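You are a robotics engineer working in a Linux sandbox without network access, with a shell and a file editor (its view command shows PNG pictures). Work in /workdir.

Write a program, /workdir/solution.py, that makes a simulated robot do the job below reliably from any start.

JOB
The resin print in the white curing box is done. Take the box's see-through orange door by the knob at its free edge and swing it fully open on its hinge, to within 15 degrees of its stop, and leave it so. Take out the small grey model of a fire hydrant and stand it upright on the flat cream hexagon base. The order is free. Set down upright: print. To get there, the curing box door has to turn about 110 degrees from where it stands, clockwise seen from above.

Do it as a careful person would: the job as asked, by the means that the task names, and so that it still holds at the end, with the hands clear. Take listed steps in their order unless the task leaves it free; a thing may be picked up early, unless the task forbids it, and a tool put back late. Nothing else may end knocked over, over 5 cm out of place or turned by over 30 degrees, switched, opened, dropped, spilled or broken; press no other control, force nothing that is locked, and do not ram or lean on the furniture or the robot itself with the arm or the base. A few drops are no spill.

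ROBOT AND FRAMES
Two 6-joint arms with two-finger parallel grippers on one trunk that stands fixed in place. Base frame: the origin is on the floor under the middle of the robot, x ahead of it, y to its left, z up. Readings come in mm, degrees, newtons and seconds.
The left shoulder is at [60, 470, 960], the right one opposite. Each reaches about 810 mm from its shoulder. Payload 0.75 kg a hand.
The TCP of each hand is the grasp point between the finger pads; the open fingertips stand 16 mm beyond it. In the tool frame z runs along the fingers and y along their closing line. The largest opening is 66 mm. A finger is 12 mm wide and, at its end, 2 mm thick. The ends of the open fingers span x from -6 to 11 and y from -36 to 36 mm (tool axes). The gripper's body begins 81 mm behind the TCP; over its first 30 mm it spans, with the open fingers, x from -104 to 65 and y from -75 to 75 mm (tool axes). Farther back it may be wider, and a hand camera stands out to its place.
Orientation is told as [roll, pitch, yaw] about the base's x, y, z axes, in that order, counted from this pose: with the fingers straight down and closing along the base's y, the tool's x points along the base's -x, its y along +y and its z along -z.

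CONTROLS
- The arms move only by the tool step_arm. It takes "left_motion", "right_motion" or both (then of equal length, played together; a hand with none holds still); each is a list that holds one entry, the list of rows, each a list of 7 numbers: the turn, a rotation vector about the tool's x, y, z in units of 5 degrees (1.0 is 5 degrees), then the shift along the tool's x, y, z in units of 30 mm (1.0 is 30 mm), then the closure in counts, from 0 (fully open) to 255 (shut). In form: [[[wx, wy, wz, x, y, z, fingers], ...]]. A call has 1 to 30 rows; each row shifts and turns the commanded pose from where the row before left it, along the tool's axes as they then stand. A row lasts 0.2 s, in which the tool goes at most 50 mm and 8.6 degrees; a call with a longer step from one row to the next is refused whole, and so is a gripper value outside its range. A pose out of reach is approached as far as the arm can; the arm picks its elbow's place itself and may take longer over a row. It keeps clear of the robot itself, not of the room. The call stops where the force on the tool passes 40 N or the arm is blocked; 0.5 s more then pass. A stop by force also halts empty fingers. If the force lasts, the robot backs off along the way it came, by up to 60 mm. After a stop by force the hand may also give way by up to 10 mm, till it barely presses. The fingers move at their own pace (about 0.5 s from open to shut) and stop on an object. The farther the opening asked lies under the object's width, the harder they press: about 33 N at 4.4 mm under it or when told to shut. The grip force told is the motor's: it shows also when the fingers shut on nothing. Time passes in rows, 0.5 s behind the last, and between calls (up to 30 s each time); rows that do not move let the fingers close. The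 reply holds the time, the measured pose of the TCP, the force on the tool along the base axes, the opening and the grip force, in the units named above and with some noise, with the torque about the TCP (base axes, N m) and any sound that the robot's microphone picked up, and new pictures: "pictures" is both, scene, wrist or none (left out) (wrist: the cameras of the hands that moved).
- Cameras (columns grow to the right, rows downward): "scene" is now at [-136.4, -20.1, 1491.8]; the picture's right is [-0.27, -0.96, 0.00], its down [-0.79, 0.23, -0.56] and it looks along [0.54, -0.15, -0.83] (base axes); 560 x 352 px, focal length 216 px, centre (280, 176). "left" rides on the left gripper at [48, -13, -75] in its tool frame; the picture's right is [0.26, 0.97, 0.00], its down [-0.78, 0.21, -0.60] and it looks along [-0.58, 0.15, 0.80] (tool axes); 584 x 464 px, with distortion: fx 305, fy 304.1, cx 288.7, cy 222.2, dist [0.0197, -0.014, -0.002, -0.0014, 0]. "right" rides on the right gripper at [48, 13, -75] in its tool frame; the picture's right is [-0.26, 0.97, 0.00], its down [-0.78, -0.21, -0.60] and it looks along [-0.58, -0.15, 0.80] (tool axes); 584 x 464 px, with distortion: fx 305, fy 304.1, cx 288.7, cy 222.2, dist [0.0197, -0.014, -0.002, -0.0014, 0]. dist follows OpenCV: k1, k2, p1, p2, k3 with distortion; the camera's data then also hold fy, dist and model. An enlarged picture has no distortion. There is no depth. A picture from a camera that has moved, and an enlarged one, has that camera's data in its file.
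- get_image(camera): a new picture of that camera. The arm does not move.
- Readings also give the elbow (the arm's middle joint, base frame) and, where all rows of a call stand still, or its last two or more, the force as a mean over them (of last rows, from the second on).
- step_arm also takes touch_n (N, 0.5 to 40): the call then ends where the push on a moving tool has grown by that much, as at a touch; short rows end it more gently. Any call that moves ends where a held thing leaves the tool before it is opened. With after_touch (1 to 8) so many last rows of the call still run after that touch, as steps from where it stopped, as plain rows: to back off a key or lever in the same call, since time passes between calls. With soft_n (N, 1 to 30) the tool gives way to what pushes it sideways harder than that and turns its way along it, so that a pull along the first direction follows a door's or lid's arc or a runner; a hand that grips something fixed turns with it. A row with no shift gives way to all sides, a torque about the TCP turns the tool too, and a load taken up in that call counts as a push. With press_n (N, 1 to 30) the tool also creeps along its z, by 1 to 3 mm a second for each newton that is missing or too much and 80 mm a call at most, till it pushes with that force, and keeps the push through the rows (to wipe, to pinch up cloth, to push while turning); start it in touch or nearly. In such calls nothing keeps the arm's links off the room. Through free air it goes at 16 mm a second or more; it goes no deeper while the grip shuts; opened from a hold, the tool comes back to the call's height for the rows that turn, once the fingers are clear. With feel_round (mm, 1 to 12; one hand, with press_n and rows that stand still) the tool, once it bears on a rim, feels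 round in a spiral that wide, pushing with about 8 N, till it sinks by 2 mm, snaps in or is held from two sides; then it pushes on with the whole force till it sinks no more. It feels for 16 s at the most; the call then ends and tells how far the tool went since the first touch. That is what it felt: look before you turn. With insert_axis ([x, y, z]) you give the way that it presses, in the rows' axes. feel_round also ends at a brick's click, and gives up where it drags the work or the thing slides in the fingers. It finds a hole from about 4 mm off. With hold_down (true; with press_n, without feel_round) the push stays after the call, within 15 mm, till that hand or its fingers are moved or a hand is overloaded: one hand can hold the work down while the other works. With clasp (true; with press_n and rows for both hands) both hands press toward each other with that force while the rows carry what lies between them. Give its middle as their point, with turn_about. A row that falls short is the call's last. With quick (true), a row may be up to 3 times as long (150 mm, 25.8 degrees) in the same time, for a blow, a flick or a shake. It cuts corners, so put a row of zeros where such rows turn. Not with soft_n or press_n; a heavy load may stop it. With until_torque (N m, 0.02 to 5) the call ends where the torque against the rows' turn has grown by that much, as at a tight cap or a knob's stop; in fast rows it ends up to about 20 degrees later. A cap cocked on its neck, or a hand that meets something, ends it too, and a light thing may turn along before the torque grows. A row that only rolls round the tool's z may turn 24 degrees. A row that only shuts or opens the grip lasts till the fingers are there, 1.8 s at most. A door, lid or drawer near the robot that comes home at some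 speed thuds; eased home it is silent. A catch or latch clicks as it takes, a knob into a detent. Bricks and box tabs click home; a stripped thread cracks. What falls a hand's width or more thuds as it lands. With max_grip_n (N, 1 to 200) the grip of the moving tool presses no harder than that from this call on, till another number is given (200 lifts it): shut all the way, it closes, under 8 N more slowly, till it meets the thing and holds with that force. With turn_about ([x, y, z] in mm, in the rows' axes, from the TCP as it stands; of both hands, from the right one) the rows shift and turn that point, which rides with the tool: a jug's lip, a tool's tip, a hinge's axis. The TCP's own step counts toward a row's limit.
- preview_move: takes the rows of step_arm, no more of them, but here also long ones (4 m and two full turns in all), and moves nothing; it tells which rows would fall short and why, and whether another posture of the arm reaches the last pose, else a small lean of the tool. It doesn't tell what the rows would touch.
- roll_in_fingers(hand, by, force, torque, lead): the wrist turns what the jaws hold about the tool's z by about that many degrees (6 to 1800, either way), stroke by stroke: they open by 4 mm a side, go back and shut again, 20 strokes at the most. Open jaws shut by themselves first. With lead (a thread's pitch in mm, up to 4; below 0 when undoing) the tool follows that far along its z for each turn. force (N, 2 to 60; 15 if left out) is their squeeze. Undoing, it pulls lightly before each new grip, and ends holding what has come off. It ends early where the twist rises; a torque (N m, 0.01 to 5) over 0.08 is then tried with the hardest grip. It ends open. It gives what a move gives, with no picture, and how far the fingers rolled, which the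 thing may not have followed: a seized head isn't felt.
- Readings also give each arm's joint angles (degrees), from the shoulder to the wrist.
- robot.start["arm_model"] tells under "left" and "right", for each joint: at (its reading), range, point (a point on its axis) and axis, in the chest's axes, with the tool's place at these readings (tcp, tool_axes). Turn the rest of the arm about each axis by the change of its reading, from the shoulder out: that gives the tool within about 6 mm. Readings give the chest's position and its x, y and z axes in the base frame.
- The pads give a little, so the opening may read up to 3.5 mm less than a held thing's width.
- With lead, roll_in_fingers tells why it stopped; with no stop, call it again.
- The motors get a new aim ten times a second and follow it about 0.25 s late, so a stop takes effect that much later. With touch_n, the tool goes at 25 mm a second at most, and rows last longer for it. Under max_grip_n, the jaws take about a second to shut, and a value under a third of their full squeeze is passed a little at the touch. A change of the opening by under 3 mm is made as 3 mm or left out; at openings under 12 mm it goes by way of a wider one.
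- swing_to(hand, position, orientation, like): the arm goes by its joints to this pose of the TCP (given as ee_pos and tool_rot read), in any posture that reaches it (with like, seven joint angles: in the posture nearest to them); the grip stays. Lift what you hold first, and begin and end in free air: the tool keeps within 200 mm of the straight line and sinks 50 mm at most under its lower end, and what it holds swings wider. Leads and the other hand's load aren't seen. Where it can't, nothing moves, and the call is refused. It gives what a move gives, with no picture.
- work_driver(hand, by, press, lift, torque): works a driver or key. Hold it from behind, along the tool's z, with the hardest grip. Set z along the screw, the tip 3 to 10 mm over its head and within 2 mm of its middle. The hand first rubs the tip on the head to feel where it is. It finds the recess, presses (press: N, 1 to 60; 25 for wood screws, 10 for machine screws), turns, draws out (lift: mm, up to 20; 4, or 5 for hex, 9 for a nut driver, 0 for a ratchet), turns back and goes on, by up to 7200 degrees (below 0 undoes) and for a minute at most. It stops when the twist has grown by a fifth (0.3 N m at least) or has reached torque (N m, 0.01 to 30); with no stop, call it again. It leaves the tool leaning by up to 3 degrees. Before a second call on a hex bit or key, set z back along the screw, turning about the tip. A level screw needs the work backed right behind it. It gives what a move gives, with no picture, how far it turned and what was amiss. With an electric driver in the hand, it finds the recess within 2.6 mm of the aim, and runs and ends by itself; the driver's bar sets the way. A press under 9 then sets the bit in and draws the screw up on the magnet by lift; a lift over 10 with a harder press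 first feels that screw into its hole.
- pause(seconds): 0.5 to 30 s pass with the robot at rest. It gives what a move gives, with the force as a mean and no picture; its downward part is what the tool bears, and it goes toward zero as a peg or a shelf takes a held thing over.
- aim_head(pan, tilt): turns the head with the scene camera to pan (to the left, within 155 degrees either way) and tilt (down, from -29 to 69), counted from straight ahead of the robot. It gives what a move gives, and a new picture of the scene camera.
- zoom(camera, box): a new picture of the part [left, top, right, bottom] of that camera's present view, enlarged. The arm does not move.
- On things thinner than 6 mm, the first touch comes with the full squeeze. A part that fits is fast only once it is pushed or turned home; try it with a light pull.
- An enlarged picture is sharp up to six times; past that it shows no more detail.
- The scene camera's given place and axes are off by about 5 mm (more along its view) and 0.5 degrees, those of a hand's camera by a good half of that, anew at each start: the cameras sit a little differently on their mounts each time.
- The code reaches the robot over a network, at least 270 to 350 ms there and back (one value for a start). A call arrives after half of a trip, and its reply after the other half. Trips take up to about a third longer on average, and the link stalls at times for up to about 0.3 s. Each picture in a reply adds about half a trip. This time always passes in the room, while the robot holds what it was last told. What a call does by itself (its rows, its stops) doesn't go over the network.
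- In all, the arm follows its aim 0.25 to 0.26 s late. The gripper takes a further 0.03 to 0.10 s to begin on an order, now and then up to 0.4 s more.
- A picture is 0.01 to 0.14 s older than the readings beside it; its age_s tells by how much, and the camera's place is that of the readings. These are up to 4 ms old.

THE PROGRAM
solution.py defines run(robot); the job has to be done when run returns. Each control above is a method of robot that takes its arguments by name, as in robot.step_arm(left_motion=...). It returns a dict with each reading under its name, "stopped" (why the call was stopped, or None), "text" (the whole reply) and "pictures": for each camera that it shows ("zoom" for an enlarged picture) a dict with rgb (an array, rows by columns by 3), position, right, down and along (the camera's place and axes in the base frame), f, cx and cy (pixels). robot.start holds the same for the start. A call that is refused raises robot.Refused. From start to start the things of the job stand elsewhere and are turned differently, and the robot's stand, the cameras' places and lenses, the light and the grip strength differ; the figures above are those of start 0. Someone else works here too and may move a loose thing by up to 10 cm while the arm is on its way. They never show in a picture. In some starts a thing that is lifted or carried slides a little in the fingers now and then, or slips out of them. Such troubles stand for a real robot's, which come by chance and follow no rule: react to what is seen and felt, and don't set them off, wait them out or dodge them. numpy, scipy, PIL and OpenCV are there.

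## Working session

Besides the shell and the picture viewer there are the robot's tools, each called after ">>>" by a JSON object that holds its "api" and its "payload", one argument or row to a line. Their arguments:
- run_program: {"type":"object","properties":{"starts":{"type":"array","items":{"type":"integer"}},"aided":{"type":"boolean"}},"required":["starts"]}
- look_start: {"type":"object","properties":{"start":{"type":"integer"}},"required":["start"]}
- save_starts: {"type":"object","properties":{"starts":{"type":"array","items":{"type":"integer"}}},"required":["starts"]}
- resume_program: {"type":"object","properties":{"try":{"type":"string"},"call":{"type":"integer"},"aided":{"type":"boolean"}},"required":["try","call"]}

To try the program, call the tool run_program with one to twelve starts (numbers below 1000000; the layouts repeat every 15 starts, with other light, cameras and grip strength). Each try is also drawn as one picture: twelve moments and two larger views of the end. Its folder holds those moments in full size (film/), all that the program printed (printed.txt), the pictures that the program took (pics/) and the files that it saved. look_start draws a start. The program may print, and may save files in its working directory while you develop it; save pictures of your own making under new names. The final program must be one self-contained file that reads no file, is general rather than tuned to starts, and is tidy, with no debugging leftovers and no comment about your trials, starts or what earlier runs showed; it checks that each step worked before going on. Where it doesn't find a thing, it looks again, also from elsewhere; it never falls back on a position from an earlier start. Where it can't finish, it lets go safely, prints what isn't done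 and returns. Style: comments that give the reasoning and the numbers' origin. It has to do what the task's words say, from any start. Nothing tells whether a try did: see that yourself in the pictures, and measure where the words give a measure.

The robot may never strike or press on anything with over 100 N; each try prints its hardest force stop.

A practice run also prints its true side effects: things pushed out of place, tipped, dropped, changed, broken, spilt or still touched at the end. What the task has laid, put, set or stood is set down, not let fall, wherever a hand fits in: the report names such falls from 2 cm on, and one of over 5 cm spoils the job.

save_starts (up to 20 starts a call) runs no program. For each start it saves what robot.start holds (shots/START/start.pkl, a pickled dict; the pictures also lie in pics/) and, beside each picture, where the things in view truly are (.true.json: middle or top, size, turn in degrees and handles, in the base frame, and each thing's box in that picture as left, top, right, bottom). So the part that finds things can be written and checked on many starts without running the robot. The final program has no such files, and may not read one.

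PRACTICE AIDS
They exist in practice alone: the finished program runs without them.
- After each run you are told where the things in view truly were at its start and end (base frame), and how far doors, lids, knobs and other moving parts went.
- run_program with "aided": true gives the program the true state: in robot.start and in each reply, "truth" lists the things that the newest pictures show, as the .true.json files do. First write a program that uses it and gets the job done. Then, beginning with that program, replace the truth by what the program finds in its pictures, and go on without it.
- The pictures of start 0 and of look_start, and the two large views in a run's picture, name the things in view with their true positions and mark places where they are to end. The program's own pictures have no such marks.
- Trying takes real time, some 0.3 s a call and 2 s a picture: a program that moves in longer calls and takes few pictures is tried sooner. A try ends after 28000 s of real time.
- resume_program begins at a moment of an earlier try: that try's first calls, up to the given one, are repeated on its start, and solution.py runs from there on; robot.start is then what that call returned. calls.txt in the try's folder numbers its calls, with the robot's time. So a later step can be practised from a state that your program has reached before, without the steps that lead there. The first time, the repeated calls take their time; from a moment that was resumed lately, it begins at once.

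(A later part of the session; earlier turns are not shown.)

```bash
cd /workdir && cat src/e_vis.py src/f_find.py
```

```text
# ---------------------------------------------------------------------------------------------
# Seeing. A shape is a list of layers, a layer a list of convex parts, a part an array of points.
# Each layer adds the outline of its parts taken together.
# ---------------------------------------------------------------------------------------------
def lathe(profile, corners=32):
    """A part turned about z from (radius, height) pairs."""
    a = np.arange(corners) * 2 * np.pi / corners
    return np.concatenate([np.c_[r * np.cos(a), r * np.sin(a), np.full(corners, z)]
                           for r, z in profile])


def cuboid(*block):
    return np.array(list(itertools.product(*np.reshape(block, (3, 2)))), float)


# The box's outline: of its lid, with the walls, and with the foot. Its edges are rounded.
BOX_TOP = cuboid(-99, 99, -99, 99, BOX_HEIGHT - 1, BOX_HEIGHT - 1)
BOX_SHAPE = [[cuboid(-99, 99, -99, 99, low, BOX_HEIGHT - 1)] for low in (CEILING + 1, FLOOR, 6)]
# The knob's frame has the door's axes and stands in the middle of its head.
KNOB_PARTS = [lathe(profile) @ turn(Y, -90).T for profile in (
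    [(9.5, -5), (11, -3.5), (11, 3.5), (9.5, 5)], [(5, -18), (5, -3)])]
DOOR_SHAPE = [[cuboid(*DOOR_BLOCKS[0])], [part + KNOB for part in KNOB_PARTS]]
BASE_TOP = lathe([(BASE_RADIUS - 1, BASE_HEIGHT)], 6)
BASE_SHAPE = [[BASE_TOP], [np.r_[lathe([(BASE_RADIUS, 0), (BASE_RADIUS, BASE_HEIGHT - 1)], 6), BASE_TOP]]]
# The chamber's frame has the box's axes and stands in the middle of the turntable's top.
CHAMBER_SHAPE = [[lathe([(PLATE_RADIUS, 0)], 64)],
                 [cuboid(-98, 92, -92, 92, FLOOR - PLATE, FLOOR - PLATE)]]
PRINT_PARTS = [lathe(profile) for profile in PRINT_PROFILES]
PRINT_POINTS = np.concatenate(PRINT_PARTS)
PRINT_SHAPE = [PRINT_PARTS, PRINT_PARTS[2:]]
# Between the fingers it is seen nearly from above, where nut and dome tell most of its lean.
# This shape's frame stands where the fingers hold it.
HELD_SHAPE = [[GRIP.to_local(part) for part in layer]
              for layer in PRINT_SHAPE + [PRINT_PARTS[3:], PRINT_PARTS[4:], [lathe([(3, 57)])]]]



def hand_parts(opening, held):
    """The two fingers, and the print if they hold it, in the tool's frame."""
    finger = np.r_[cuboid(-6, 9, 0, 3, 15, 15), cuboid(-20, 20, 3, 22, -45, -45)] + opening / 2 * Y
    return [finger, finger * [1, -1, 1]] + ([held.to_world(PRINT_POINTS)] if held else [])


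def peaks(image, count):
    """(value, pixel) of its highest peaks above 0."""
    rows, columns = np.nonzero((image == cv2.dilate(image, np.ones((15, 15)))) & (image > 0))
    values = image[rows, columns]
    return [(values[k], np.array([columns[k], rows[k]])) for k in np.argsort(-values)[:count]]


Fit = namedtuple("Fit", "pose quality")  # quality: the share of the outline that lies on edges


class View:
    """A picture without distortion, with its camera."""

    def __init__(self, rgb, camera, f, centre, valid=None):
        """Edges count only where the mask valid is 1."""
        self.rgb, self.camera, self.f, self.centre = rgb, camera, f, centre
        self.size = np.array(rgb.shape[1::-1])
        self.valid = np.ones(rgb.shape[:2], np.uint8) if valid is None else valid
        # The root evens out edges in shade and in light; blurring takes out the grain.
        tone = np.sqrt(cv2.GaussianBlur(rgb / np.float32(255), (0, 0), 1.2) + 0.01)
        gx, gy = (cv2.Sobel(tone, cv2.CV_32F, *order) * self.valid[..., None] / 8
                  for order in ((1, 0), (0, 1)))
        self.xx, self.xy, self.yy = (gx * gx).sum(2), (gx * gy).sum(2), (gy * gy).sum(2)

    @classmethod
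    def of(cls, picture):
        axes = np.array([picture[k] for k in ("right", "down", "along")], float).T
        return cls(picture["rgb"], Pose(np.array(picture["position"], float), axes),
                   picture["f"], np.array([picture["cx"], picture["cy"]]))

    def project(self, points):
        p = self.camera.to_local(points)
        return self.centre + self.f * p[..., :2] / np.maximum(p[..., 2:], 1.0)

    def shows(self, points):
        pixels = self.project(points)
        return ((pixels > 0) & (pixels < self.size)).all(-1)

    def pixel_size(self, point):
        return self.camera.to_local(point)[2] / self.f

    @staticmethod
    def sample(image, pixels):
        return map_coordinates(image, [pixels[..., 1] - 0.5, pixels[..., 0] - 0.5], order=1)

    def colour(self, points):
        """The median colour at these points."""
        pixels = self.project(points)
        return np.array([np.median(self.sample(self.rgb[..., c].astype(float), pixels))
                         for c in range(3)])

    def plan(self, middle, half_width, pixel):
        """The level plane through middle, as a camera far above would see it."""
        n, far = int(2 * half_width / pixel), 1e6
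        row, column = (np.mgrid[:n, :n] + 0.5 - n / 2) * pixel
        source = self.project(middle + column[..., None] * X - row[..., None] * Y) - 0.5
        rgb, valid = (cv2.remap(image, source.astype(np.float32), None, cv2.INTER_LINEAR)
                      for image in (self.rgb, self.valid))
        return View(rgb, Pose(middle + far * Z, turn(X, 180)), far / pixel, np.full(2, n / 2),
                    cv2.erode(valid, np.ones((7, 7))))  # the picture's border is no edge

    def in_grey(self, levels):
        """The same view of other brightnesses, given from 0 to 1."""
        return View(np.dstack([255 * levels] * 3).astype(np.uint8), self.camera, self.f, self.centre, self.valid)

    def without(self, parts):
        """With no edges in and close to these convex parts, which are given in the base frame."""
        valid = self.valid.copy()
        for part in parts:
            cv2.fillConvexPoly(valid, cv2.convexHull(self.project(part).astype(np.int32)), 0)
        return View(self.rgb, self.camera, self.f, self.centre, cv2.erode(valid, np.ones((21, 21))))

    def on_plane(self, point, plane):
        """Where the line of sight through a point meets the xy plane of a frame."""
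        eye, seen = plane.to_local([self.camera.at, point])
        return plane.to_world(eye + (seen - eye) * eye[2] / (eye[2] - seen[2]))

    def nearer_and_farther(self, pose, distances):
        sight = pose.at - self.camera.at
        return [pose.shifted(sight * by / length(sight)) for by in distances]

    def outline(self, shape, pose, spacing=3.0):
        """Points of the outline in the shape's frame, and their normals in the picture."""
        points, normals = [], []
        for layer in shape:
            flat = [self.project(pose.to_world(part)).astype(np.float32) for part in layer]
            hulls = [cv2.convexHull(corners, returnPoints=False)[:, 0] for corners in flat]
            for k, (part, hull) in enumerate(zip(layer, hulls)):
                ahead = np.roll(hull, -1)
                sides = (flat[k][ahead] - flat[k][hull]).astype(float)
                ends = np.r_[0, np.cumsum(length(sides))]
                along = np.arange(spacing / 2, ends[-1], spacing)
                i = np.searchsorted(ends, along, "right") - 1
                share = ((along - ends[i]) / length(sides[i]))[:, None]
                spots = part[hull[i]] * (1 - share) + part[ahead[i]] * share
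                pixels = self.project(pose.to_world(spots))
                shown = np.ones(len(spots), bool)
                for other in set(range(len(layer))) - {k}:
                    polygon = flat[other][hulls[other]]
                    shown &= np.array([cv2.pointPolygonTest(polygon, tuple(pixel), False) < 0
                                       for pixel in pixels], bool)
                points.append(spots[shown])
                normals.append((sides[i, ::-1] * (1, -1) / length(sides[i])[:, None])[shown])
        return np.concatenate(points), np.concatenate(normals)

    def search(self, shape, guesses, reach, count, blur=1.5):
        """Slide each guess across the picture by up to reach mm; the poses that match best.
        Only the edges' direction counts, so neither light nor wood grain favours a place."""
        strength = self.xx + self.yy + 0.012 ** 2  # weaker edges than this are mostly grain
        field = cv2.GaussianBlur(np.dstack([self.xx - self.yy, 2 * self.xy]) / strength[..., None],
                                 (0, 0), blur)
        found = []
        for guess in guesses:
            points, normals = self.outline(shape, guess, 4.0)
            scale = self.pixel_size(guess.at)
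            r = int(reach / scale) + 1
            padded = np.pad(field, ((2 * r, 2 * r), (2 * r, 2 * r), (0, 0)))
            score = np.zeros((2 * r + 1, 2 * r + 1), np.float32)
            for (u, v), (a, b) in zip(self.project(guess.to_world(points)).astype(int), normals):
                if -r <= u < self.size[0] + r and -r <= v < self.size[1] + r:
                    window = padded[v + r:v + 3 * r + 1, u + r:u + 3 * r + 1]
                    score += window @ np.float32([a * a - b * b, 2 * a * b]) / len(points)
            for value, pixel in peaks(score, count):
                found.append((value, guess.shifted(self.camera.axes[:, :2] @ (pixel - r) * scale)))
        return [pose for _, pose in sorted(found, key=lambda item: -item[0])[:count]]

    def nearest_edges(self, pixels, normals, reach):
        """Offsets along the normals to the best edges within reach, and where there is one."""
        steps = np.arange(-reach - 0.5, reach + 0.6, 0.5)
        spots = pixels[:, None] + normals[:, None] * steps[:, None]
        xx, xy, yy = (self.sample(image, spots) for image in (self.xx, self.xy, self.yy))
        a, b = normals[:, :1], normals[:, 1:]
        across = xx * a * a + 2 * xy * a * b + yy * b * b
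        edge = np.sqrt(np.maximum(4 * across - 3 * (xx + yy), 0))  # 0 when 30 degrees askew
        before, here, after = edge[:, :-2], edge[:, 1:-1], edge[:, 2:]
        worth = np.where((here >= before) & (here > after) & (here > 0.005),
                         np.sqrt(np.minimum(here, 0.05)) * np.exp(-(steps[1:-1] / reach) ** 2), 0)
        best = np.arange(len(pixels)), worth.argmax(1)
        peak = (before - after)[best] / np.minimum((before - 2 * here + after)[best], -1e-9)
        return steps[1:-1][best[1]] + 0.25 * np.clip(peak, -1, 1), worth[best] > 0

    def fit(self, shape, guess, spread, reaches=(8, 6, 4, 3, 2, 2)):
        """Draw the outline onto the edges. Spread tells how far the guess may be off: along
        the base's axes and about them, 0 where it is sure."""
        def placed(change):
            return Pose(guess.at + (change * spread)[:3], turn_by((change * spread)[3:]) @ guess.axes)

        change = np.zeros(6)
        for reach in reaches:
            points, normals = self.outline(shape, placed(change))
            pixels = self.project(placed(change).to_world(points))
            offsets, found = self.nearest_edges(pixels, normals, reach)
            slopes = np.stack([((self.project(placed(change + nudge).to_world(points)) - pixels)
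                                * normals).sum(1) * 100 for nudge in np.eye(6) / 100], 1)
            step = np.zeros(6)
            for _ in range(5):  # least squares that let go of points on other things' edges
                weighted = slopes.T * found / (1 + ((offsets - slopes @ step) * 4 / reach) ** 2)
                step = np.linalg.solve(weighted @ slopes + np.eye(6), weighted @ offsets - change)
            change = change + step
        in_view = np.sum(self.shows(placed(change).to_world(points)))
        on_edges = np.sum(found & (np.abs(offsets - slopes @ step) < 1.2))
        return Fit(placed(change), on_edges / max(in_view, len(points) * 0.6))


def best_of(fits, least):
    return max((fit for fit in fits if fit.quality >= least), key=lambda f: f.quality, default=None)



# ---------------------------------------------------------------------------------------------
# Finding the things. Each finder gives None where it is not sure.
# ---------------------------------------------------------------------------------------------
def orangeness(rgb):
    """Near 1 where the door has taken the blue out of the light, 0 on grey."""
    rgb = np.asarray(rgb, float)
    return np.clip((rgb[..., 0] - rgb[..., 2]) / (rgb[..., 0] + 12), 0, 1)


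def find_box(view, middle, reach):
    """The shut box within reach of a point on the table: a square lid with the orange door on
    one of the sides that face the camera."""
    plan = view.plan(middle + BOX_HEIGHT * Z, reach + 150, 3.0)
    guesses = [Pose(middle, turn(Z, yaw)) for yaw in range(0, 90, 5)]
    fit = best_of([view.fit(BOX_SHAPE, guess, np.array([15, 15, 20, 0, 0, 3]))
                   for guess in plan.search([[BOX_TOP]], guesses, reach, 4)], 0.45)
    if fit is None:
        return None
    face = block_points((-104, -104, -80, 80, 80, 210))
    sides = [Pose(fit.pose.at, fit.pose.axes @ turn(Z, yaw)) for yaw in (0, 90, 180, 270)]
    seen = [(view.colour(side.to_world(face)), side) for side in sides
            if side.to_local(view.camera.at)[0] < -BOX_HALF]
    colour, box = min(seen, key=lambda item: item[0][2])  # the door lets the least blue through
    return box if orangeness(colour) > 0.15 else None


def refind_box(view, box, reach):
    """The box within reach of where it was, whatever its door does."""
    fit = best_of([view.fit(BOX_SHAPE, Pose(view.on_plane(guess.at, box), box.axes), np.array([10, 10, 10, 0, 0, 3]))
                   for guess in view.search(BOX_SHAPE, [box], reach, 3)], 0.45)
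    return fit and fit.pose


def find_door(view, box):
    """The door's angle, from the edges of what is orange; others are the box's own."""
    view = view.in_grey(orangeness(view.rgb) ** 3)
    doors = [door_pose(box, angle) for angle in np.arange(-2, DOOR_STOP + 4)]
    fit = best_of([view.fit(DOOR_SHAPE[:1], door, np.array([1, 1, 1, 0, 0, 2]), (4, 3, 2))
                   for door in view.search(DOOR_SHAPE[:1], doors, 2, 3)], 0.35)
    return fit and -bearing(box.axes.T @ fit.pose.axes[:, 0])


def find_knob(view, knob, reach):
    guesses = view.nearer_and_farther(knob, range(-30, 31, 10))
    fit = best_of([view.fit([KNOB_PARTS], guess, np.array([15, 15, 15, 3, 3, 3]))
                   for guess in view.search([KNOB_PARTS], guesses, reach, 6, 2)], 0.68)
    return fit and Pose(fit.pose.at, knob.axes)


def find_base(view, middle, reach, doubt, lean):
    """The hexagon within reach of a point on the table. The camera's height over the table is
    known to doubt mm, and its tilt to lean degrees."""
    fits = []
    for rise in np.linspace(-doubt, doubt, 5 if doubt > 0.05 * length(middle - view.camera.at) else 1):
        spot = middle + rise * Z
        plan = view.plan(spot + BASE_HEIGHT * Z, reach + BASE_RADIUS, 1.5)
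        guesses = [Pose(spot, turn(Z, yaw)) for yaw in range(0, 60, 6)]
        fits += [view.fit(BASE_SHAPE, guess, np.array([8, 8, doubt, lean, lean, 5]), (12, 8, 6, 4, 3, 2, 2))
                 for guess in plan.search([[BASE_TOP]], guesses, reach, 3)]

    def is_cream(fit):
        red, green, blue = view.colour(fit.pose.to_world(lathe([(30, BASE_HEIGHT)])))
        return green > 90 and 0.6 * red < blue < 1.1 * red

    fit = best_of(filter(is_cream, fits), 0.4)
    return fit and fit.pose


def find_chamber(view, box, doubt, lean):
    """The box as a hand camera sees it, from its turntable and the edges of its floor."""
    chamber = Pose(box.to_world(PLATE * Z), box.axes)
    guesses = view.nearer_and_farther(chamber, np.linspace(-doubt, doubt, 5))
    spread = np.array([doubt, doubt, doubt, lean, lean, lean]) / 2
    fit = best_of([view.fit(CHAMBER_SHAPE, guess, spread, (20, 16, 12, 8, 6, 4, 3, 2, 2))
                   for guess in view.search(CHAMBER_SHAPE[:1], guesses, 2 * doubt, 3, 3)], 0.25)
    return fit and Pose(fit.pose.to_world(-PLATE * Z), fit.pose.axes)


def find_print(view, ground, reach):
    """The print standing on the xy plane of ground, within reach of its origin."""
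    steps = np.arange(-(reach // 20), reach // 20 + 1) * 20.0
    guesses = [Pose(ground.to_world([x, y, 0]), ground.axes)
               for x in steps for y in steps if np.hypot(x, y) <= reach + 10]
    fit = best_of([view.fit(PRINT_SHAPE, Pose(view.on_plane(guess.at, ground), ground.axes),
                            np.array([4, 4, 1, 0.5, 0.5, 0]))
                   for guess in view.search(PRINT_SHAPE, guesses, 16, 4)], 0.48)
    return fit and fit.pose


def find_held(view, foot, tool):
    """The print between the fingers, where it may have slid, swung about their closing line or
    been pushed askew. A fit away from the guess has to be clearly better than one at it."""
    def fit(pose):
        return view.fit(HELD_SHAPE, pose, np.full(6, 2.0), (12, 8, 6, 4, 3, 2, 2))

    guess, closing, others = foot.times(GRIP), tool.axes[:, 1], []
    turns = ([angle * closing for angle in range(-32, 33, 8)]
             + [angle * np.cross(closing, foot.axes[:, 2]) for angle in (-20, -10, 10, 20)])
    same = fit(guess)
    for vector in turns if same.quality < 0.62 else ():
        poses = [Pose(guess.at, turn_by(vector) @ guess.axes)]
        for reach, distances in ((16, (-4, 0, 4, 8, 12)), (3, (-2, 0, 2))):  # anew, for parallax
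            poses = poses and view.search(HELD_SHAPE, view.nearer_and_farther(poses[0], distances), reach, 1, 2.5)
        others += map(fit, poses)
    best = best_of(others, max(same.quality + 0.08, 0.5)) or best_of([same], 0.35)
    return best and best.pose.times(GRIP.inverse())


def blueness(view):
    """A grey view that is the brighter the bluer a spot is than most. The print stands out in it
    by about 0.12, under warm and cold light alike, and the wood's grain vanishes."""
    red, _, blue = cv2.split(cv2.GaussianBlur(view.rgb.astype(np.float32), (0, 0), 1.5))
    share = (blue - red) / (blue + red + 20)
    return view.in_grey(np.clip(0.3 + 3.5 * (share - np.median(share[view.valid > 0])), 0.2, 1))


def fit_loose(view, middles, doubt, reach):
    """Fits of the print's middle near these poses, of which the distance is known to doubt mm."""
    guesses = [guess for middle in middles
               for guess in view.nearer_and_farther(middle, np.linspace(-doubt, doubt, 7))]
    return [view.fit(HELD_SHAPE, guess, np.array([6, 6, 6, 3, 3, 5]), (12, 8, 6, 4, 3, 2, 2))
            for guess in blueness(view).search(HELD_SHAPE[:1], guesses, reach, 8, 2.5)]


def find_loose(view, ground):
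    """The print, standing or lying, on the xy plane of ground: every attitude is tried at the
    three bluest blobs of its size."""
    blue = np.maximum(blueness(view).rgb[..., 0] / 255 - 0.3, 0) * view.valid
    inner, outer = (cv2.GaussianBlur(blue, (0, 0), size / view.pixel_size(ground.at)) for size in (10, 25))
    lying = [Pose(np.zeros(3), turn(Z, yaw)).times(LYING) for yaw in range(0, 360, 15)]
    fits = []
    for _, pixel in peaks(inner - outer - 0.04, 3):
        ray = view.camera.to_world([*(pixel - view.centre), view.f])
        place = view.on_plane(ray, ground.times(GRIP))
        fits += fit_loose(view, [Pose(place, ground.axes @ foot.axes) for foot in [ORIGIN] + lying], 24, 20)
    fit = best_of(fits, 0.45)
    return fit and fit.pose.times(GRIP.inverse())


def refind_loose(view, foot, reach):
    """The same print from close by, where its size tells its distance."""
    fit = best_of(fit_loose(view, [foot.times(GRIP)], reach, reach), 0.48)
    return fit and fit.pose.times(GRIP.inverse())


def find_base_under(view, base):
    """The hexagon under the held print, which with the fingers hides three quarters of its rim."""
    fit = best_of([view.fit([[BASE_TOP]], guess, np.array([4, 4, 3, 1, 1, 1.5]))
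                   for guess in view.search([[BASE_TOP]], [base], 25, 4, 2.5)], 0.16)
    return fit and fit.pose
```

```bash
cd /workdir && cat src/g_arm.py
```

```text
# ---------------------------------------------------------------------------------------------
# Moving.
# ---------------------------------------------------------------------------------------------
STRETCHED = 48  # an elbow angle; the arm is straight at 11


def usual_lag(q):
    """Reading less command of each joint after rising (row 0) and after falling (row 1). The
    shoulder's friction and sag grow with the arm's reach; all were measured in free moves."""
    reach = length((forward("right", q)[1] - SHOULDER["right"])[:2])
    return np.array([[-0.2, 0.0015 * reach - 0.9, -0.15, -0.25, -0.1, -0.25],
                     [0.2, 0.0065 * reach - 0.8, 0.8, 0.25, 0.4, 0.25]])


def unhurried(path):
    """The path without its first joints, in steps that the arm can take: 10 degrees of the
    forearm's roll, and on a stretched arm, where friction reads as 30 N or more and speed adds
    to it, 1.5 degrees of the elbow."""
    for a, b in zip(path, path[1:]):
        elbow = abs(b[2] - a[2]) / 1.5 if min(a[2], b[2]) < STRETCHED else 0
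        yield from np.linspace(a, b, int(max(elbow, abs(b[3] - a[3]) / 10)) + 2)[1:]


class Arm:
    """One arm. Friction leaves each joint behind its command, on the side that it came from, by
    up to 3 degrees (3 cm at the tool). That lag is added to the commands and learnt further from
    every free move, which brings the reading to within about 3 mm."""

    def __init__(self, robot, side):
        self.robot, self.side, self.reply = robot, side, robot.start
        self.command = self.tool
        self.closure = 0
        self.extra_lag = np.zeros((2, 6))

    def reading(self, name):
        return np.array(self.reply[f"{self.side}_{name}"], float)

    @property
    def tool(self):
        axes = Rotation.from_euler("xyz", self.reading("tool_rot"), degrees=True).as_matrix()
        return Pose(self.reading("ee_pos"), axes @ FINGERS_DOWN)

    @property
    def joints(self):
        told = np.delete(self.reading("joint angles"), 2) * JOINT_SIGNS[self.side]
        return joint_path(self.side, [self.tool], told)[0]

    @property
    def lag(self):
        lag = self.joints - joint_path(self.side, [self.command], self.joints)[0]
        limit = np.array([1.5, 4, 3, 0.7, 0.7, 0.7])
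        return np.clip(lag, -limit, limit)

    @property
    def holds(self):
        """Knob and print are at least 20 mm wide, and the pads give by 3.5."""
        return bool(self.closure) and self.reading("opening") > 14

    def play(self, rows):
        self.reply = self.robot.step_arm(**{f"{self.side}_motion": [np.array(rows, float).tolist()]})

    def follow(self, path, row=25.0, free=True, trust=1.0, resumptions=3):
        """Go through these joints in rows of at most so many mm. Free: it touches nothing.
        Trust is the share of a change in lag that is allowed for."""
        q, first_lag, recent = self.joints, self.lag, np.zeros(6)
        commands, aims, lag = [self.command], [q], first_lag
        for goal in unhurried([q, *path]):
            # A joint that is to move by under 0.2 degrees gets only a part of its lag.
            share = np.minimum(np.abs(goal - q) / 0.2, 1)
            expected = usual_lag(goal) + self.extra_lag
            lag = lag + share * (trust * np.where(goal > q, *expected) + (1 - trust) * first_lag - lag)
            commands += line(commands[-1], forward(self.side, goal - lag)[0], row)
            aims += [goal] * (len(commands) - len(aims))
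            recent, q = 0.7 * recent + goal - q, goal
        rows = [[*(turn_of(a.axes.T @ b.axes) / 5), *(a.to_local(b.at) / 30), self.closure]
                for a, b in zip(commands, commands[1:] + commands[-1:])]
        for first in range(0, len(rows), 30):
            self.play(rows[first:first + 30])
            self.command = commands[min(first + 30, len(commands) - 1)]
            reached = np.argmin(length((np.array(aims) - self.joints) * [1, 1, 1, 0.1, 1, 0.1]))
            if self.reply["stopped"]:
                # After a stop the motors just bear the arm's weight where it is.
                self.command = forward(self.side, self.joints - expected.mean(0))[0]
                # Drawing in a stretched arm, friction alone can trip the force stop; and a thing
                # that has only slid in the fingers is still held.
                slid = "left the tool" in self.reply["stopped"] and self.holds
                if resumptions and (slid or self.joints[2] < min(STRETCHED, q[2] + 2)):
                    return self.follow(aims[reached:], row, free, trust, resumptions - 1)
                raise Trouble(f"the {self.side} arm {self.reply['stopped']}")
            if "out of reach" in self.reply["text"]:  # such a row ends the call
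                self.command = commands[reached]
                if length(forward(self.side, q)[0].at - self.tool.at) > 10:
                    raise Trouble(f"the {self.side} arm fell short")
                return
        if free and trust == 1 and q[2] > STRETCHED:
            self.extra_lag += 0.5 * (self.lag - expected) * [recent > 0.4, recent < -0.4]

    def move(self, *stations, step=12.0, **options):
        """Straight lines through the stations, at step mm a row."""
        poses = [self.tool]
        for station in stations:
            poses += line(poses[-1], station, step)
        self.follow(joint_path(self.side, poses[1:], self.joints), **options)

    def settle(self, pose, within=3.0):
        """A move that is made once more if it ends too far off."""
        self.move(pose, step=8.0)
        if length(self.tool.at - pose.at) > within:
            self.move(pose, step=8.0)

    def creep_up(self, pose):
        """A small rise, which the shoulder's lag could make threefold: approached from below."""
        for _ in range(6):
            self.move(pose, trust=0.55)
            if self.tool.at[2] > pose.at[2] - 2:
                return

    def grip(self, closure):
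        self.closure = closure
        self.play([[0, 0, 0, 0, 0, 0, closure]] * 2)
        return float(self.reading("opening"))

    def park(self, things=()):
        """Clear of the things, then up, then home."""
        if np.abs(self.joints - parked(self.side, self.joints)).max() < 3:
            return
        path = way_clear(self.side, self.joints, things)
        high = raised(self.side, path[-1])
        self.follow(path + joint_line(path[-1], high) + joint_line(high, parked(self.side, high), 4), row=44)

    def set_out(self, q, things):
        """From the parked posture to q, the way that it would leave. The wrist is set first, far
        from everything, because swing_to takes a way of its own."""
        path = way_clear(self.side, q, things)[::-1]
        home, high = parked(self.side, path[0]), raised(self.side, path[0])
        pose = forward(self.side, home)[0]
        angles = Rotation.from_matrix(pose.axes @ FINGERS_DOWN).as_euler("xyz", degrees=True)
        self.reply = self.robot.swing_to(
            hand=self.side, position=pose.at.tolist(), orientation=angles.tolist(),
            like=np.insert(home * JOINT_SIGNS[self.side], 2, 0).tolist())
        self.command = pose
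        if np.abs(self.joints - home).max() > 15:
            raise Trouble(f"the {self.side} arm did not take the planned posture")
        self.follow(joint_line(home, high, 4) + joint_line(high, path[0]) + path[1:] + [q], row=44)

    def go(self, q, things):
        """To q the short way if that is free, else by way of the parked posture."""
        path = joint_line(self.joints, q)
        if joint_room(path) > -3 and clearance(self.side, path[::2], things) > 20:
            self.follow(path, row=30)
        else:
            self.park(things)
            self.set_out(q, things)
```

```bash
cd /workdir && cat src/h_job.py; cat build.py; cat src/dev.py
```

```text
# ---------------------------------------------------------------------------------------------
# The job.
# ---------------------------------------------------------------------------------------------
TABLE = 760.0  # a work table's usual height; the box's size in the picture then tells the true one
DOOR_AIM = DOOR_STOP - 4  # short of the stop, against which the hand would drag the loose box
DOOR_ENOUGH = DOOR_STOP - 11  # the job allows 15 degrees, and the measure is good to about 3
OFF_CENTRE = 19.0  # up to this, all of the print's foot is on the hexagon
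ROUNDS = 9  # two do the job and check it; a slip costs up to three more


class Job:
    def __init__(self, robot):
        self.robot = robot
        self.arms = {side: Arm(robot, side) for side in SHOULDER}
        self.taker = self.arms[TAKER]
        self.lenses = {name: View.of(picture) for name, picture in robot.start["pictures"].items()}
        self.mounts = {side: arm.tool.inverse().times(self.lenses[side].camera)
                       for side, arm in self.arms.items()}
        self.box = self.base = None  # as the head sees them
        self.chamber = None  # the box as the taking hand last saw it
        self.way_back = []  # stations in the box's frame, while that hand is inside
        self.angle = 0.0  # of the door
        self.held = None  # the print's pose in the tool's frame
        self.standing = False

    def work(self):
        """Look at how things stand and do what is missing; True if nothing was."""
        self.clear_hands()
        self.survey()
        self.open_door()
        self.find_base()
        if self.check_standing():
            return True
        self.take_print()
        if can_stand(self.held):
            self.set_down()
        return False

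    def clear_hands(self):
        """From any state: put down what is held, let go, back off and park. The print is tried
        only once, so that a second call lets it go where it is."""
        held, self.held = self.held, None
        if held:
            self.leave_box()
            if self.taker.holds:
                self.release(self.carry_aside(held))
        for arm in self.arms.values():
            if arm.closure:
                arm.grip(0)
                if not (held or self.way_back):
                    arm.move(arm.tool.backed(KNOB_STANDOFF))
        self.leave_box()
        for arm in self.arms.values():
            arm.park(obstacles(self.box, self.angle) if self.box else ())

    def felt(self, pose):
        """What the head has seen, as the taking hand would read it: by how it reads the box."""
        return pose.shifted(self.chamber.to_world(PLATE * Z) - self.box.to_world(PLATE * Z))

    @property
    def things(self):
        return obstacles(self.chamber, self.angle, self.felt(self.base))

    # --- Looking ---

    def look(self, camera, point, half_height):
        """An enlarged picture round a point. It is sharper and better exposed than a plain one."""
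        lens = self.lenses[camera]
        if camera in self.arms:
            lens.camera = self.arms[camera].tool.times(self.mounts[camera])
        half = lens.size * min(half_height / max(lens.pixel_size(point), 1e-3) / lens.size[1], 0.5)
        middle = np.clip(lens.project(point), half, lens.size - half)
        window = np.round(np.r_[middle - half, middle + half]).astype(int).tolist()
        return View.of(self.robot.zoom(camera=camera, box=window)["pictures"]["zoom"])

    def look_past_hand(self, point, half_height, *more):
        """The taking hand's picture, with its fingers, their load and more parts left out."""
        parts = map(self.taker.tool.to_world, hand_parts(self.taker.reading("opening"), self.held))
        return self.look(TAKER, point, half_height).without([*parts, *more])

    def sweep(self):
        """Wide views of the table, each with its middle: straight ahead first, then to the sides."""
        for pan in (0, -30, 30, -60, 60):
            self.lenses["scene"] = View.of(self.robot.aim_head(pan=pan, tilt=44)["pictures"]["scene"])
            middle = turn(Z, pan) @ [570, -80, self.box.at[2] if self.box else TABLE]
            yield self.look("scene", middle + 70 * Z, 330), middle

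    def survey(self):
        """The box and its door. Where the door's edges do not show, the angle stays as it was:
        0 from the orange face by which the box is found, later as the hand has felt it."""
        self.box = self.box or next(filter(None, (find_box(*seen, 300) for seen in self.sweep())), None)
        if self.box is None:
            raise Trouble("the curing box is not to be seen")
        for half_height, reach in ((230, 30), (300, 120)):
            view = self.look("scene", self.box.to_world([-100, 20, 130]), half_height)
            self.box = refind_box(view, self.box, reach) or self.box
            angle = find_door(view, self.box)
            if angle is not None:
                self.angle = max(angle, 0.0)
                return

    def find_base(self):
        """A sighting in a wide view counts once an enlarged one bears it out."""
        for view, middle in self.sweep():
            rough = find_base(view, middle, 380, 5, 0)
            base = rough and find_base(self.look("scene", rough.at, 90), rough.at, 30, 5, 0)
            if base:
                self.base = base
                return
        if self.base is None:
            raise Trouble("the hexagon base is not to be seen")

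    def check_standing(self):
        top = top_of(self.base)
        foot = find_print(self.look("scene", top.at + 20 * Z, 90), top, 20)
        self.standing = bool(foot) and length(top.to_local(foot.at)[:2]) < OFF_CENTRE
        return self.standing

    # --- The door ---

    def open_door(self):
        """No one grip suits the whole arc, so the knob is taken anew about halfway."""
        for _ in range(4):
            if self.angle >= DOOR_ENOUGH:
                return
            goals = (52, 40, 30) if self.angle < 20 else (DOOR_AIM, DOOR_AIM - 4, self.angle + 25)
            swing = next(filter(None, (plan_swing(self.box, self.angle, min(goal, DOOR_AIM))
                                       for goal in goals)), None)
            if swing is None:
                raise Trouble("no hand reaches the knob")
            arm = self.arms[swing.side]
            arm.set_out(swing.joints, obstacles(self.box, self.angle))
            self.take_knob(arm, swing)
            self.swing_door(arm, swing)
            self.clear_hands()
            self.survey()
        if self.angle < DOOR_ENOUGH:
            raise Trouble("the door does not open")

    def take_knob(self, arm, swing):
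        grip = knob_grip(self.box, self.angle, swing.tilt, swing.twist)
        knob = Pose(grip.at, door_pose(self.box, self.angle).axes)
        for back in (25, 0, 0, 0):
            knob = (find_knob(self.look(arm.side, knob.at, 55), knob, 40)
                    or find_knob(self.look(arm.side, knob.at, 90), knob, 70))
            if knob is None:
                raise Trouble("the hand does not see the knob")
            if length(knob.at - arm.tool.at) < 4:
                break
            arm.move(Pose(knob.at, grip.axes).backed(back))
        if not 14 < arm.grip(255) < 25:  # the head is 22 mm wide, and the pads give by 3.5
            raise Trouble("the fingers missed the knob")

    def swing_door(self, arm, swing):
        """Along the arc in short parts. Each starts from where the door has drawn the soft arm,
        so no strain builds up that could shift the box."""
        def grip(angle):
            return knob_grip(self.box, angle, swing.tilt, swing.twist)

        misreading = arm.tool.at - grip(self.angle).at
        for _ in range(8):
            knob = self.box.to_local(arm.tool.at - misreading) - HINGE
            self.angle = wrap(bearing(KNOB) - bearing(knob))
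            left = swing.goal - self.angle
            if left < 3:
                break
            off = arm.tool.at - grip(self.angle).at
            part = np.linspace(0, left / np.ceil(left / 20), 7)[1:]
            arc = [grip(self.angle + more).shifted(off) for more in part]
            arm.follow(joint_path(arm.side, arc, arm.joints), free=False)
            if arm.reading("opening") < 8:
                raise Trouble("the knob slipped out")

    # --- Taking the print ---

    def take_print(self):
        """Ends with the print in the fingers, clear of the box."""
        self.chamber = self.box
        if not (self.take_from_box() or self.take_from_table()):
            raise Trouble("the print is not to be seen")

    def peek(self):
        """The print in the box, from up to three places."""
        for left in (-10, 25, -50):
            self.taker.go(plan_view(peek_poses(self.chamber, left), self.things), self.things)
            view = self.look(TAKER, self.chamber.to_world([-10, 0, PLATE + 15]), 110)
            box = find_chamber(view, self.chamber, 25, 5)
            if box:
                self.chamber = box
                foot = find_print(view, Pose(box.to_world(PLATE * Z), box.axes), 65)
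                if foot:
                    return foot
        return None

    def take_from_box(self):
        """False if the print is not in there."""
        for _ in range(4):
            foot = self.peek()
            if foot is None:
                return False
            plan = plan_reach(self.chamber, self.angle, foot)
            if plan is None:
                raise Trouble("the hand does not fit in where the print stands")
            grip, outside = plan
            self.taker.go(outside, self.things)
            if self.reach_in(self.chamber.to_local(foot.at), grip):
                self.bring_out()
                return True
            print("The print is not where it stood; backing out to look again.")
            self.leave_box()
        raise Trouble("the print could not be taken")

    def reach_in(self, planned, grip):
        """In by short steps with a look after each, and grip; False if the print has moved."""
        arm, spot = self.taker, planned
        stations = way_out(ORIGIN, grip.shifted(planned))
        steps = through(stations[:1:-1], 45)[1:] + [stations[0]] * 2
        self.way_back = stations[2:]
        for step in [None] + steps:
            if step:
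                arm.settle(within_reach(self.chamber.times(step.shifted(spot - planned))))
            view = self.look(TAKER, self.chamber.to_world(spot + [-15, 0, 10]), 80)
            box = self.chamber = find_chamber(view, self.chamber, 8, 2) or self.chamber
            foot = find_print(view, Pose(box.to_world(spot), box.axes), 0)
            if foot:
                spot = box.to_local(foot.at)
            if length(spot - planned) > 8 or not foot and view.shows(box.to_world(spot + 45 * Z)):
                return False
        if length((box.to_local(arm.tool.at) - spot)[:2]) > 14:  # the fingertips reach 16 to 19
            raise Trouble("the fingers do not get to the print")
        self.grip_print(Pose(box.to_world(spot), box.axes))
        return True

    def grip_print(self, foot):
        self.taker.grip(255)
        if not self.taker.holds:
            raise Trouble("the fingers missed the print")
        held = self.taker.tool.inverse().times(foot)
        self.held = held.shifted(-held.to_world(GRIP.at)[1] * Y)  # the pads have centred it
        self.check_hold()

    def bring_out(self):
        stations = way_out(self.chamber, self.taker.tool)
        self.taker.creep_up(stations[1])
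        self.taker.move(*stations[2:], step=8.0)
        self.way_back = []
        self.check_hold()

    def leave_box(self):
        if self.way_back:
            depth = self.chamber.to_local(self.taker.tool.at)[0]
            stations = [pose for pose in self.way_back[:-1] if pose.at[0] < depth] + self.way_back[-1:]
            self.taker.move(*map(self.chamber.times, stations), step=8.0)
            self.way_back = []

    def check_hold(self):
        """The print may have slid in the fingers; its place in them is measured anew."""
        arm = self.taker
        if not arm.holds:
            raise Trouble("the print has slipped out")
        guess = arm.tool.times(self.held)
        seen = find_held(self.look(TAKER, guess.to_world(35 * Z), 42), guess, arm.tool)
        if seen:
            self.held = arm.tool.inverse().times(seen)

    # --- Taking it off the table ---

    def take_from_table(self):
        """Search its way from the box to the base, then the table's edge; False if it is not there."""
        box, base = self.felt(self.box), self.felt(self.base)
        way = np.linspace(box.to_world([STRIP + 15, 10, 0]), base.at, 3)
        for spot in [*way, *(way - 50 * box.axes[:, 0])]:
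            self.taker.go(plan_view(overlook_poses(spot), self.things), self.things)
            view = self.look_past_hand(spot, 130, self.chamber.to_world(BOX_SHAPE[-1][0]))
            foot = find_loose(view, Pose(spot, self.chamber.axes))
            foot = foot and refind_loose(self.look(TAKER, foot.to_world(GRIP.at), 55), foot, 20)
            if foot and self.pick_up(foot):
                return True
        return False

    def pick_up(self, foot):
        """Down to it with a look before each step, grip and lift; False if it has moved."""
        arm = self.taker
        # The base is low and light: it is kept clear of only where there is a choice.
        plan = plan_pick(foot, self.things) or plan_pick(foot, self.things[:-1])
        if plan is None:
            raise Trouble("the hand does not fit in where the print has come to rest")
        grip, standoff = plan
        planned = foot.to_world(GRIP.at)
        arm.go(standoff, self.things)
        for back, reach in ((50, 25), (20, 12), (0, 10), (0, 10)):
            seen = refind_loose(self.look(TAKER, foot.to_world(GRIP.at), 45 + reach), foot, reach)
            if seen is None and back > 0:
                arm.move(grip.backed(PICK_STANDOFF))
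                return False
            foot = seen or foot
            arm.settle(within_reach(grip.shifted(foot.to_world(GRIP.at) - planned).backed(back)))
        self.grip_print(foot)
        arm.move(arm.tool.shifted(35 * Z), step=8.0)
        if can_stand(self.held) and not stands(foot):
            self.carry_aside(self.held)
        self.check_hold()
        return True

    def carry_aside(self, held):
        """To over a free spot, or else stay; gives the tool's pose for resting the print there."""
        arm, box = self.taker, self.felt(self.box)
        missing = box.at[2] + 55 - arm.tool.at[2]  # to hang clear of the table and the base
        if missing > 5:
            arm.move(arm.tool.shifted(missing * Z), step=8.0)
        plan = plan_aside(box, held, arm.joints, self.things)
        if plan is None:
            return resting_pose(np.r_[arm.tool.at[:2], box.at[2]], arm.tool.axes, held)
        arm.follow(plan[1], row=20)
        return plan[0]

    # --- Setting it down ---

    def approach_base(self, base):
        """Carry the print to beside the base; (the base as the hand sees it there, heading)."""
        arm = self.taker
        for _ in range(3):
            plan = plan_carry(self.chamber, self.angle, top_of(base), self.held, arm.joints)
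            if plan is None:
                raise Trouble("the hand does not reach the base")
            (heading, way), held = plan, self.held
            arm.follow(way, row=20)
            self.check_hold()
            view = self.look_past_hand(base.at, 130)
            seen = find_base(view, base.at, 130, 20, 3)
            if seen is None:
                arm.move(arm.tool.shifted(50 * Z))  # for a wider view
                view = self.look_past_hand(base.at, 170)
                seen = find_base(view, base.at, 150, 20, 3)
                if seen is None:
                    raise Trouble("the hand does not see the base")
            # The rest of the plan holds if little has changed; four corners tell the distance.
            same = length(seen.at - base.at) < 40 and length(self.held.at - held.at) < 8
            base = seen
            if same and view.shows(base.to_world(BASE_TOP)).sum() >= 4:
                break
        return base, heading

    def set_down(self):
        arm, base = self.taker, self.felt(self.base)
        for _ in range(2):  # unseen under the print, it has by then been seen twice from beside
            base, heading = self.approach_base(base)
            arm.move(setting_pose(top_of(base), self.held, heading).shifted(CARRY * Z))
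            arm.settle(setting_pose(top_of(base), self.held, heading).shifted(14 * Z))
            self.check_hold()
            under = find_base_under(self.look_past_hand(top_of(base).at, 70), base)
            if under:
                base = base.shifted((under.at - base.at) * [1, 1, 0])
                break
        self.release(setting_pose(top_of(base), self.held, heading))

    def release(self, end):
        """Down to end and on in short steps till the hand stays behind; let go and back off."""
        arm = self.taker
        arm.move(end.shifted(10 * Z), step=8.0)
        with contextlib.suppress(Trouble):  # a stop is a touch as well
            for depth in range(2, 21, 3):
                arm.move(end.shifted(-depth * Z), step=4.0, free=False)
                if arm.tool.at[2] - end.at[2] + depth > 2:
                    break
        arm.grip(0)
        self.held = None
        arm.move(arm.tool.backed(60), step=8.0)


def top_of(base):
    """Its top with x ahead: which corner of the hexagon points where is of no matter."""
    return Pose(base.to_world(BASE_HEIGHT * Z), base.axes @ turn(Z, -bearing(base.axes[:, 0])))


def run(robot):
    job = Job(robot)
    for _ in range(ROUNDS):
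        try:
            if job.work():
                print("The door is open, and the print stands on the base.")
                return
        except (Trouble, robot.Refused) as trouble:
            print(f"Trouble: {trouble}.")
    for _ in range(3):
        with contextlib.suppress(Trouble, robot.Refused):
            job.clear_hands()
            break
    if job.angle < DOOR_ENOUGH:
        print(f"Not done: the door is open by only about {job.angle:.0f} degrees.")
    if not job.standing:
        print("Not done: the print has not been seen standing on the base.")
import sys,dis,builtins,types
parts=sys.argv[1:]
src=''.join(open(f'/workdir/src/{p}.py').read() for p in parts)
code=compile(src,'solution.py','exec'); ns={'__name__':'x'}; exec(code,ns)
def walk(c):
    for i in dis.get_instructions(c):
        if i.opname=='LOAD_GLOBAL' and i.argval not in ns and not hasattr(builtins,i.argval): print('UNDEFINED',i.argval,c.co_name)
    for k in c.co_consts:
        if isinstance(k,types.CodeType): walk(k)
walk(code); open('/workdir/solution.py','w').write(src); print(len(src.splitlines()),'lines')

# ======================= development only =======================
import pickle, traceback, sys, time
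np.set_printoptions(precision=1, suppress=True, linewidth=200)
LOG=[]; TRUTH={}; LAST={}; Q=[]; NC=[0]
def P(*a): OUT.write(' '.join(map(str,a))+'\n'); OUT.flush()
OUT=open('dev.txt','w')
class Rec:
    def __init__(s,robot):
        s._r=robot; s.start=robot.start; s.Refused=robot.Refused; s._note(robot.start)
    def _note(s,r):
        for o in r.get('truth',[]) or []:
            old=TRUTH.get(o['name']); TRUTH[o['name']]=o
            if 'curing box' in TRUTH and o['name'] in ('curing box','bare hexagon base') or 'hydrant' in o['name']:
                if old is None or length(np.subtract(old['centre'],o['centre']))>3 or old.get('tilt')!=o.get('tilt'):
                    b=TRUTH.get('curing box'); loc=b and Pose(np.array([*b['centre'][:2],760.]),turn(Z,b['yaw'])).to_local(o['centre'])
                    P('   TRUE',o['name'][:12],o['centre'],loc,'tilt',o.get('tilt'),'yaw',o.get('yaw'))
    def __getattr__(s,name):
        f=getattr(s._r,name)
        def g(**kw):
            r=f(**kw); s._note(r); NC[0]+=1
            if name=='zoom':
                LOG.append(dict(tag=sys._getframe(2).f_code.co_name,n=NC[0],cam=kw['camera'],pic=dict(r['pictures']['zoom']),truth=dict(TRUTH),now=r.get('truth'),arms=dict(LAST),calls=[]))
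            elif 'time_s' in r: LAST.update({k:v for k,v in r.items() if k not in('pictures','truth','text')})
            if r.get('stopped'): P('   STOPPED',name,r['stopped'])
            for l in r['text'].splitlines():
                if name in('step_arm','swing_to','pause') and ('reach' in l or not l.startswith(('left','right','time_s','chest','head','stop'))): P('   TEXT',l[:200])
            return r
        return g
_follow=Arm.follow
def follow(self,path,**kw):
    try: _follow(self,path,**kw)
    finally:
        g=forward(self.side,path[-1])[0]
        P(f"  {self.side[0]} #{NC[0]} t={self.reply['time_s']}",self.tool.at,'err',self.tool.at-g.at,turn_of(self.tool.axes@g.axes.T),'F',np.round(self.reading('wrist_force')).astype(int),'q',np.round(self.joints).astype(int),'op',self.reading('opening'))
Arm.follow=follow
_best_of=best_of
def best_of(fits,least):
    fits=list(fits); Q[:]=sorted([round(float(f.quality),2) for f in fits])[::-1][:3]; return _best_of(fits,least)
def plain(x): return ('pose',x.at,x.axes) if isinstance(x,Pose) else x
def traced(name):
    f=globals()[name]
    def g(view,*a):
        r=f(view,*a); LOG[-1]['calls'].append((name,[plain(x) for x in a],plain(r),list(Q)))
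        g0=a[0]
        if not isinstance(r,Pose): d=r
        elif isinstance(g0,Pose): d=f"{r.at} moved {r.at-g0.at} {turn_of(r.axes@g0.axes.T)}"
        else: d=f"{r.at} moved {r.at-g0} up {np.degrees(r.axes[:2,2])}"
        if isinstance(r,Pose) and 'loose' in name: d+=f" centre {r.to_world(28*Z)} axis {r.axes[:,2]*100}"
        P(f'[{len(LOG)-1}]',name,Q,d); return r
    globals()[name]=g
for n in [n for n in list(globals()) if n.startswith(('find_','refind_'))]: traced(n)
def att(p): z=p.axes[:,2]; return f"{p.at} head {bearing(z):.0f} tilt {-np.degrees(np.arcsin(z[2])):.0f} camtop {p.axes[2,0]>0}"
def short(name,r,a):
    if not r: return r
    if name=='plan_carry': return r[0]
    if name=='plan_pick': return att(r[0])+f" foot towards {bearing(-a[0].axes[:,2]):.0f} stands {stands(a[0])} q {np.round(r[1])}"
    if name=='plan_aside': return att(r[0])+f" foot towards {bearing(-r[0].times(a[1]).axes[:,2]):.0f} q {np.round(r[1][-1])}"
    if name=='plan_reach': return att(r[0])+f' q {np.round(r[1])}'
    return str(r).split('array')[0][:150]
def shown(name):
    f=globals()[name]
    def g(*a):
        t=time.process_time(); r=f(*a); P(name,short(name,r,a),round(time.process_time()-t,1)); return r
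    globals()[name]=g
for n in [n for n in list(globals()) if n.startswith('plan_') and n!='plan_view']: shown(n)
_run=run
_print=print
def print(*a): P('PRINT',*a); _print(*a)
def run(robot):
    try: _run(Rec(robot))
    finally: pickle.dump(LOG,open('log.pkl','wb'))
```

```bash
cd /workdir && cat t2.py; cat lib.py | head -60; cat ev2.sh; grep -h "TRUE" runs/0[0-2]*/dev.txt 2>/dev/null | head -5; ls runs | tail -20
```

```text
from lib import *
def att(p): z=p.axes[:,2]; return f"{p.at-GRIP.at} head {bearing(z):.0f} tilt {-np.degrees(np.arcsin(z[2])):.0f}"
for k in map(int,sys.argv[1].split(',')):
    box=lbox(k); print('layout',k)
    for p in [(-50,0),(-15,48),(5,37),(18,18),(20,0),(18,-18),(5,-37),(-15,-48)]:
        t=time.time(); foot=Pose(box.to_world([*p,PLATE]),box.axes); r=plan_reach(box,104,foot)
        if r:
            path=joint_path('right',through(way_out(box,foot.times(r[0])),15)[::-1],r[1])
            print('  ',p,att(r[0]),np.round(path[-1][1:]).astype(int),'jr',round(joint_room(path)),'cl',round(clearance('right',path,obstacles(box,104)),1),round(time.time()-t,1))
        else: print('  ',p,None,round(time.time()-t,1))
import sys,pickle,glob,time
from showlog import load,label
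from mont import mont
import os
for f in ['a_head.py','b_things.py','c_kin.py','d_plan.py','e_vis.py','f_find.py']:
    if os.path.exists('/workdir/src/'+f): exec(compile(open('/workdir/src/'+f).read(),f,'exec'))
np.set_printoptions(precision=1,suppress=True,linewidth=200)
def canvas(v,s=1,gamma=1):
    im=cv2.resize(v.rgb[:,:,::-1].copy(),None,fx=s,fy=s,interpolation=cv2.INTER_CUBIC)
    return (255*(im/255.)**gamma).astype(np.uint8)
def dots(im,v,P,s=1,col=(0,255,0),r=3):
    for u in np.atleast_2d(v.project(P)):
        if abs(u).max()<5000: cv2.circle(im,(int(round(u[0]*s*4-2)),int(round(u[1]*s*4-2))),r,col,-1,cv2.LINE_AA,2)
    return im
def show(im,v,shape,pose,s=1,col=(0,255,0),sp=5): return dots(im,v,pose.to_world(v.outline(shape,pose,sp/s)[0]),s,col)
def wire(im,v,pose,b,s=1,col=(0,255,0)):
    C=cuboid(*b)
    for i in range(8):
        for j in range(i):
            if bin(i^j).count('1')==1 and length(C[i]-C[j])>0: dots(im,v,pose.to_world(np.linspace(C[i],C[j],int(length(C[i]-C[j])/2)+2)),s,col,2)
def tbox(e):
    o=e['truth']['curing box']; return Pose(np.array([*o['centre'][:2],760.]),turn(Z,o['yaw']))
def hit(v,pose,u,axis,val):
    o=pose.to_local(v.camera.at); d=pose.axes.T@v.camera.axes@np.r_[(np.array(u)-v.centre)/v.f,1]
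    return o+d*(val-o[axis])/d[axis]
_best_of=best_of; Q=[]
def best_of(fits,least):
    fits=list(fits); Q[:]=sorted([round(float(f.quality),2) for f in fits])[::-1]; return _best_of(fits,least)
def err(p,t): return 'NONE' if p is None else f"{p.at-t.at} {turn_of(p.axes@t.axes.T)}"
def tbase(e):
    o=e['truth']['bare hexagon base']; return Pose(np.array([*o['centre'][:2],760.]),turn(Z,o['yaw']))
LAYOUTS={0:(544,49,45),1:(580,14,45),2:(570,0,0),4:(509,84,45),6:(570,-100,0),7:(615,49,45),10:(544,120,45),11:(620,-50,0)}
def lbox(k): x,y,a=LAYOUTS[k]; return Pose(np.array([x,y,760.]),turn(Z,a))
for r in "$@"; do echo "== $r"; grep -hE "TEXT|STOPPED|PRINT|plan_reach|plan_pick|plan_aside|find_base_under|None" $r/dev.txt | grep -v "find_print.*None" | sed 's/, array.*//' | cut -c1-140 | head -${N:-14}; done
   TRUE curing box [580.0, 14.0, 877.0] [  0.   0. 117.] tilt 0 yaw 45.0
   TRUE hydrant prin [543.0, -20.0, 851.0] [-49.5   1.4  91. ] tilt 0 yaw 45.0
   TRUE hydrant prin [543.0, -20.0, 852.0] [-49.5   1.4  92. ] tilt 1 yaw 46.0
   TRUE hydrant prin [543.0, -18.0, 859.0] [-48.1   2.8  99. ] tilt 1 yaw 46.0
   TRUE hydrant prin [543.0, -20.0, 855.0] [-49.5   1.4  95. ] tilt 1 yaw 46.0
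020_start2
021_start1
021_start11
021_start7
022_start1
022_start11
022_start2
022_start7
023_start15
023_start16
023_start18
023_start19
023_start20
023_start21
023_start23
023_start24
023_start25
023_start26
023_start27
023_start29
```

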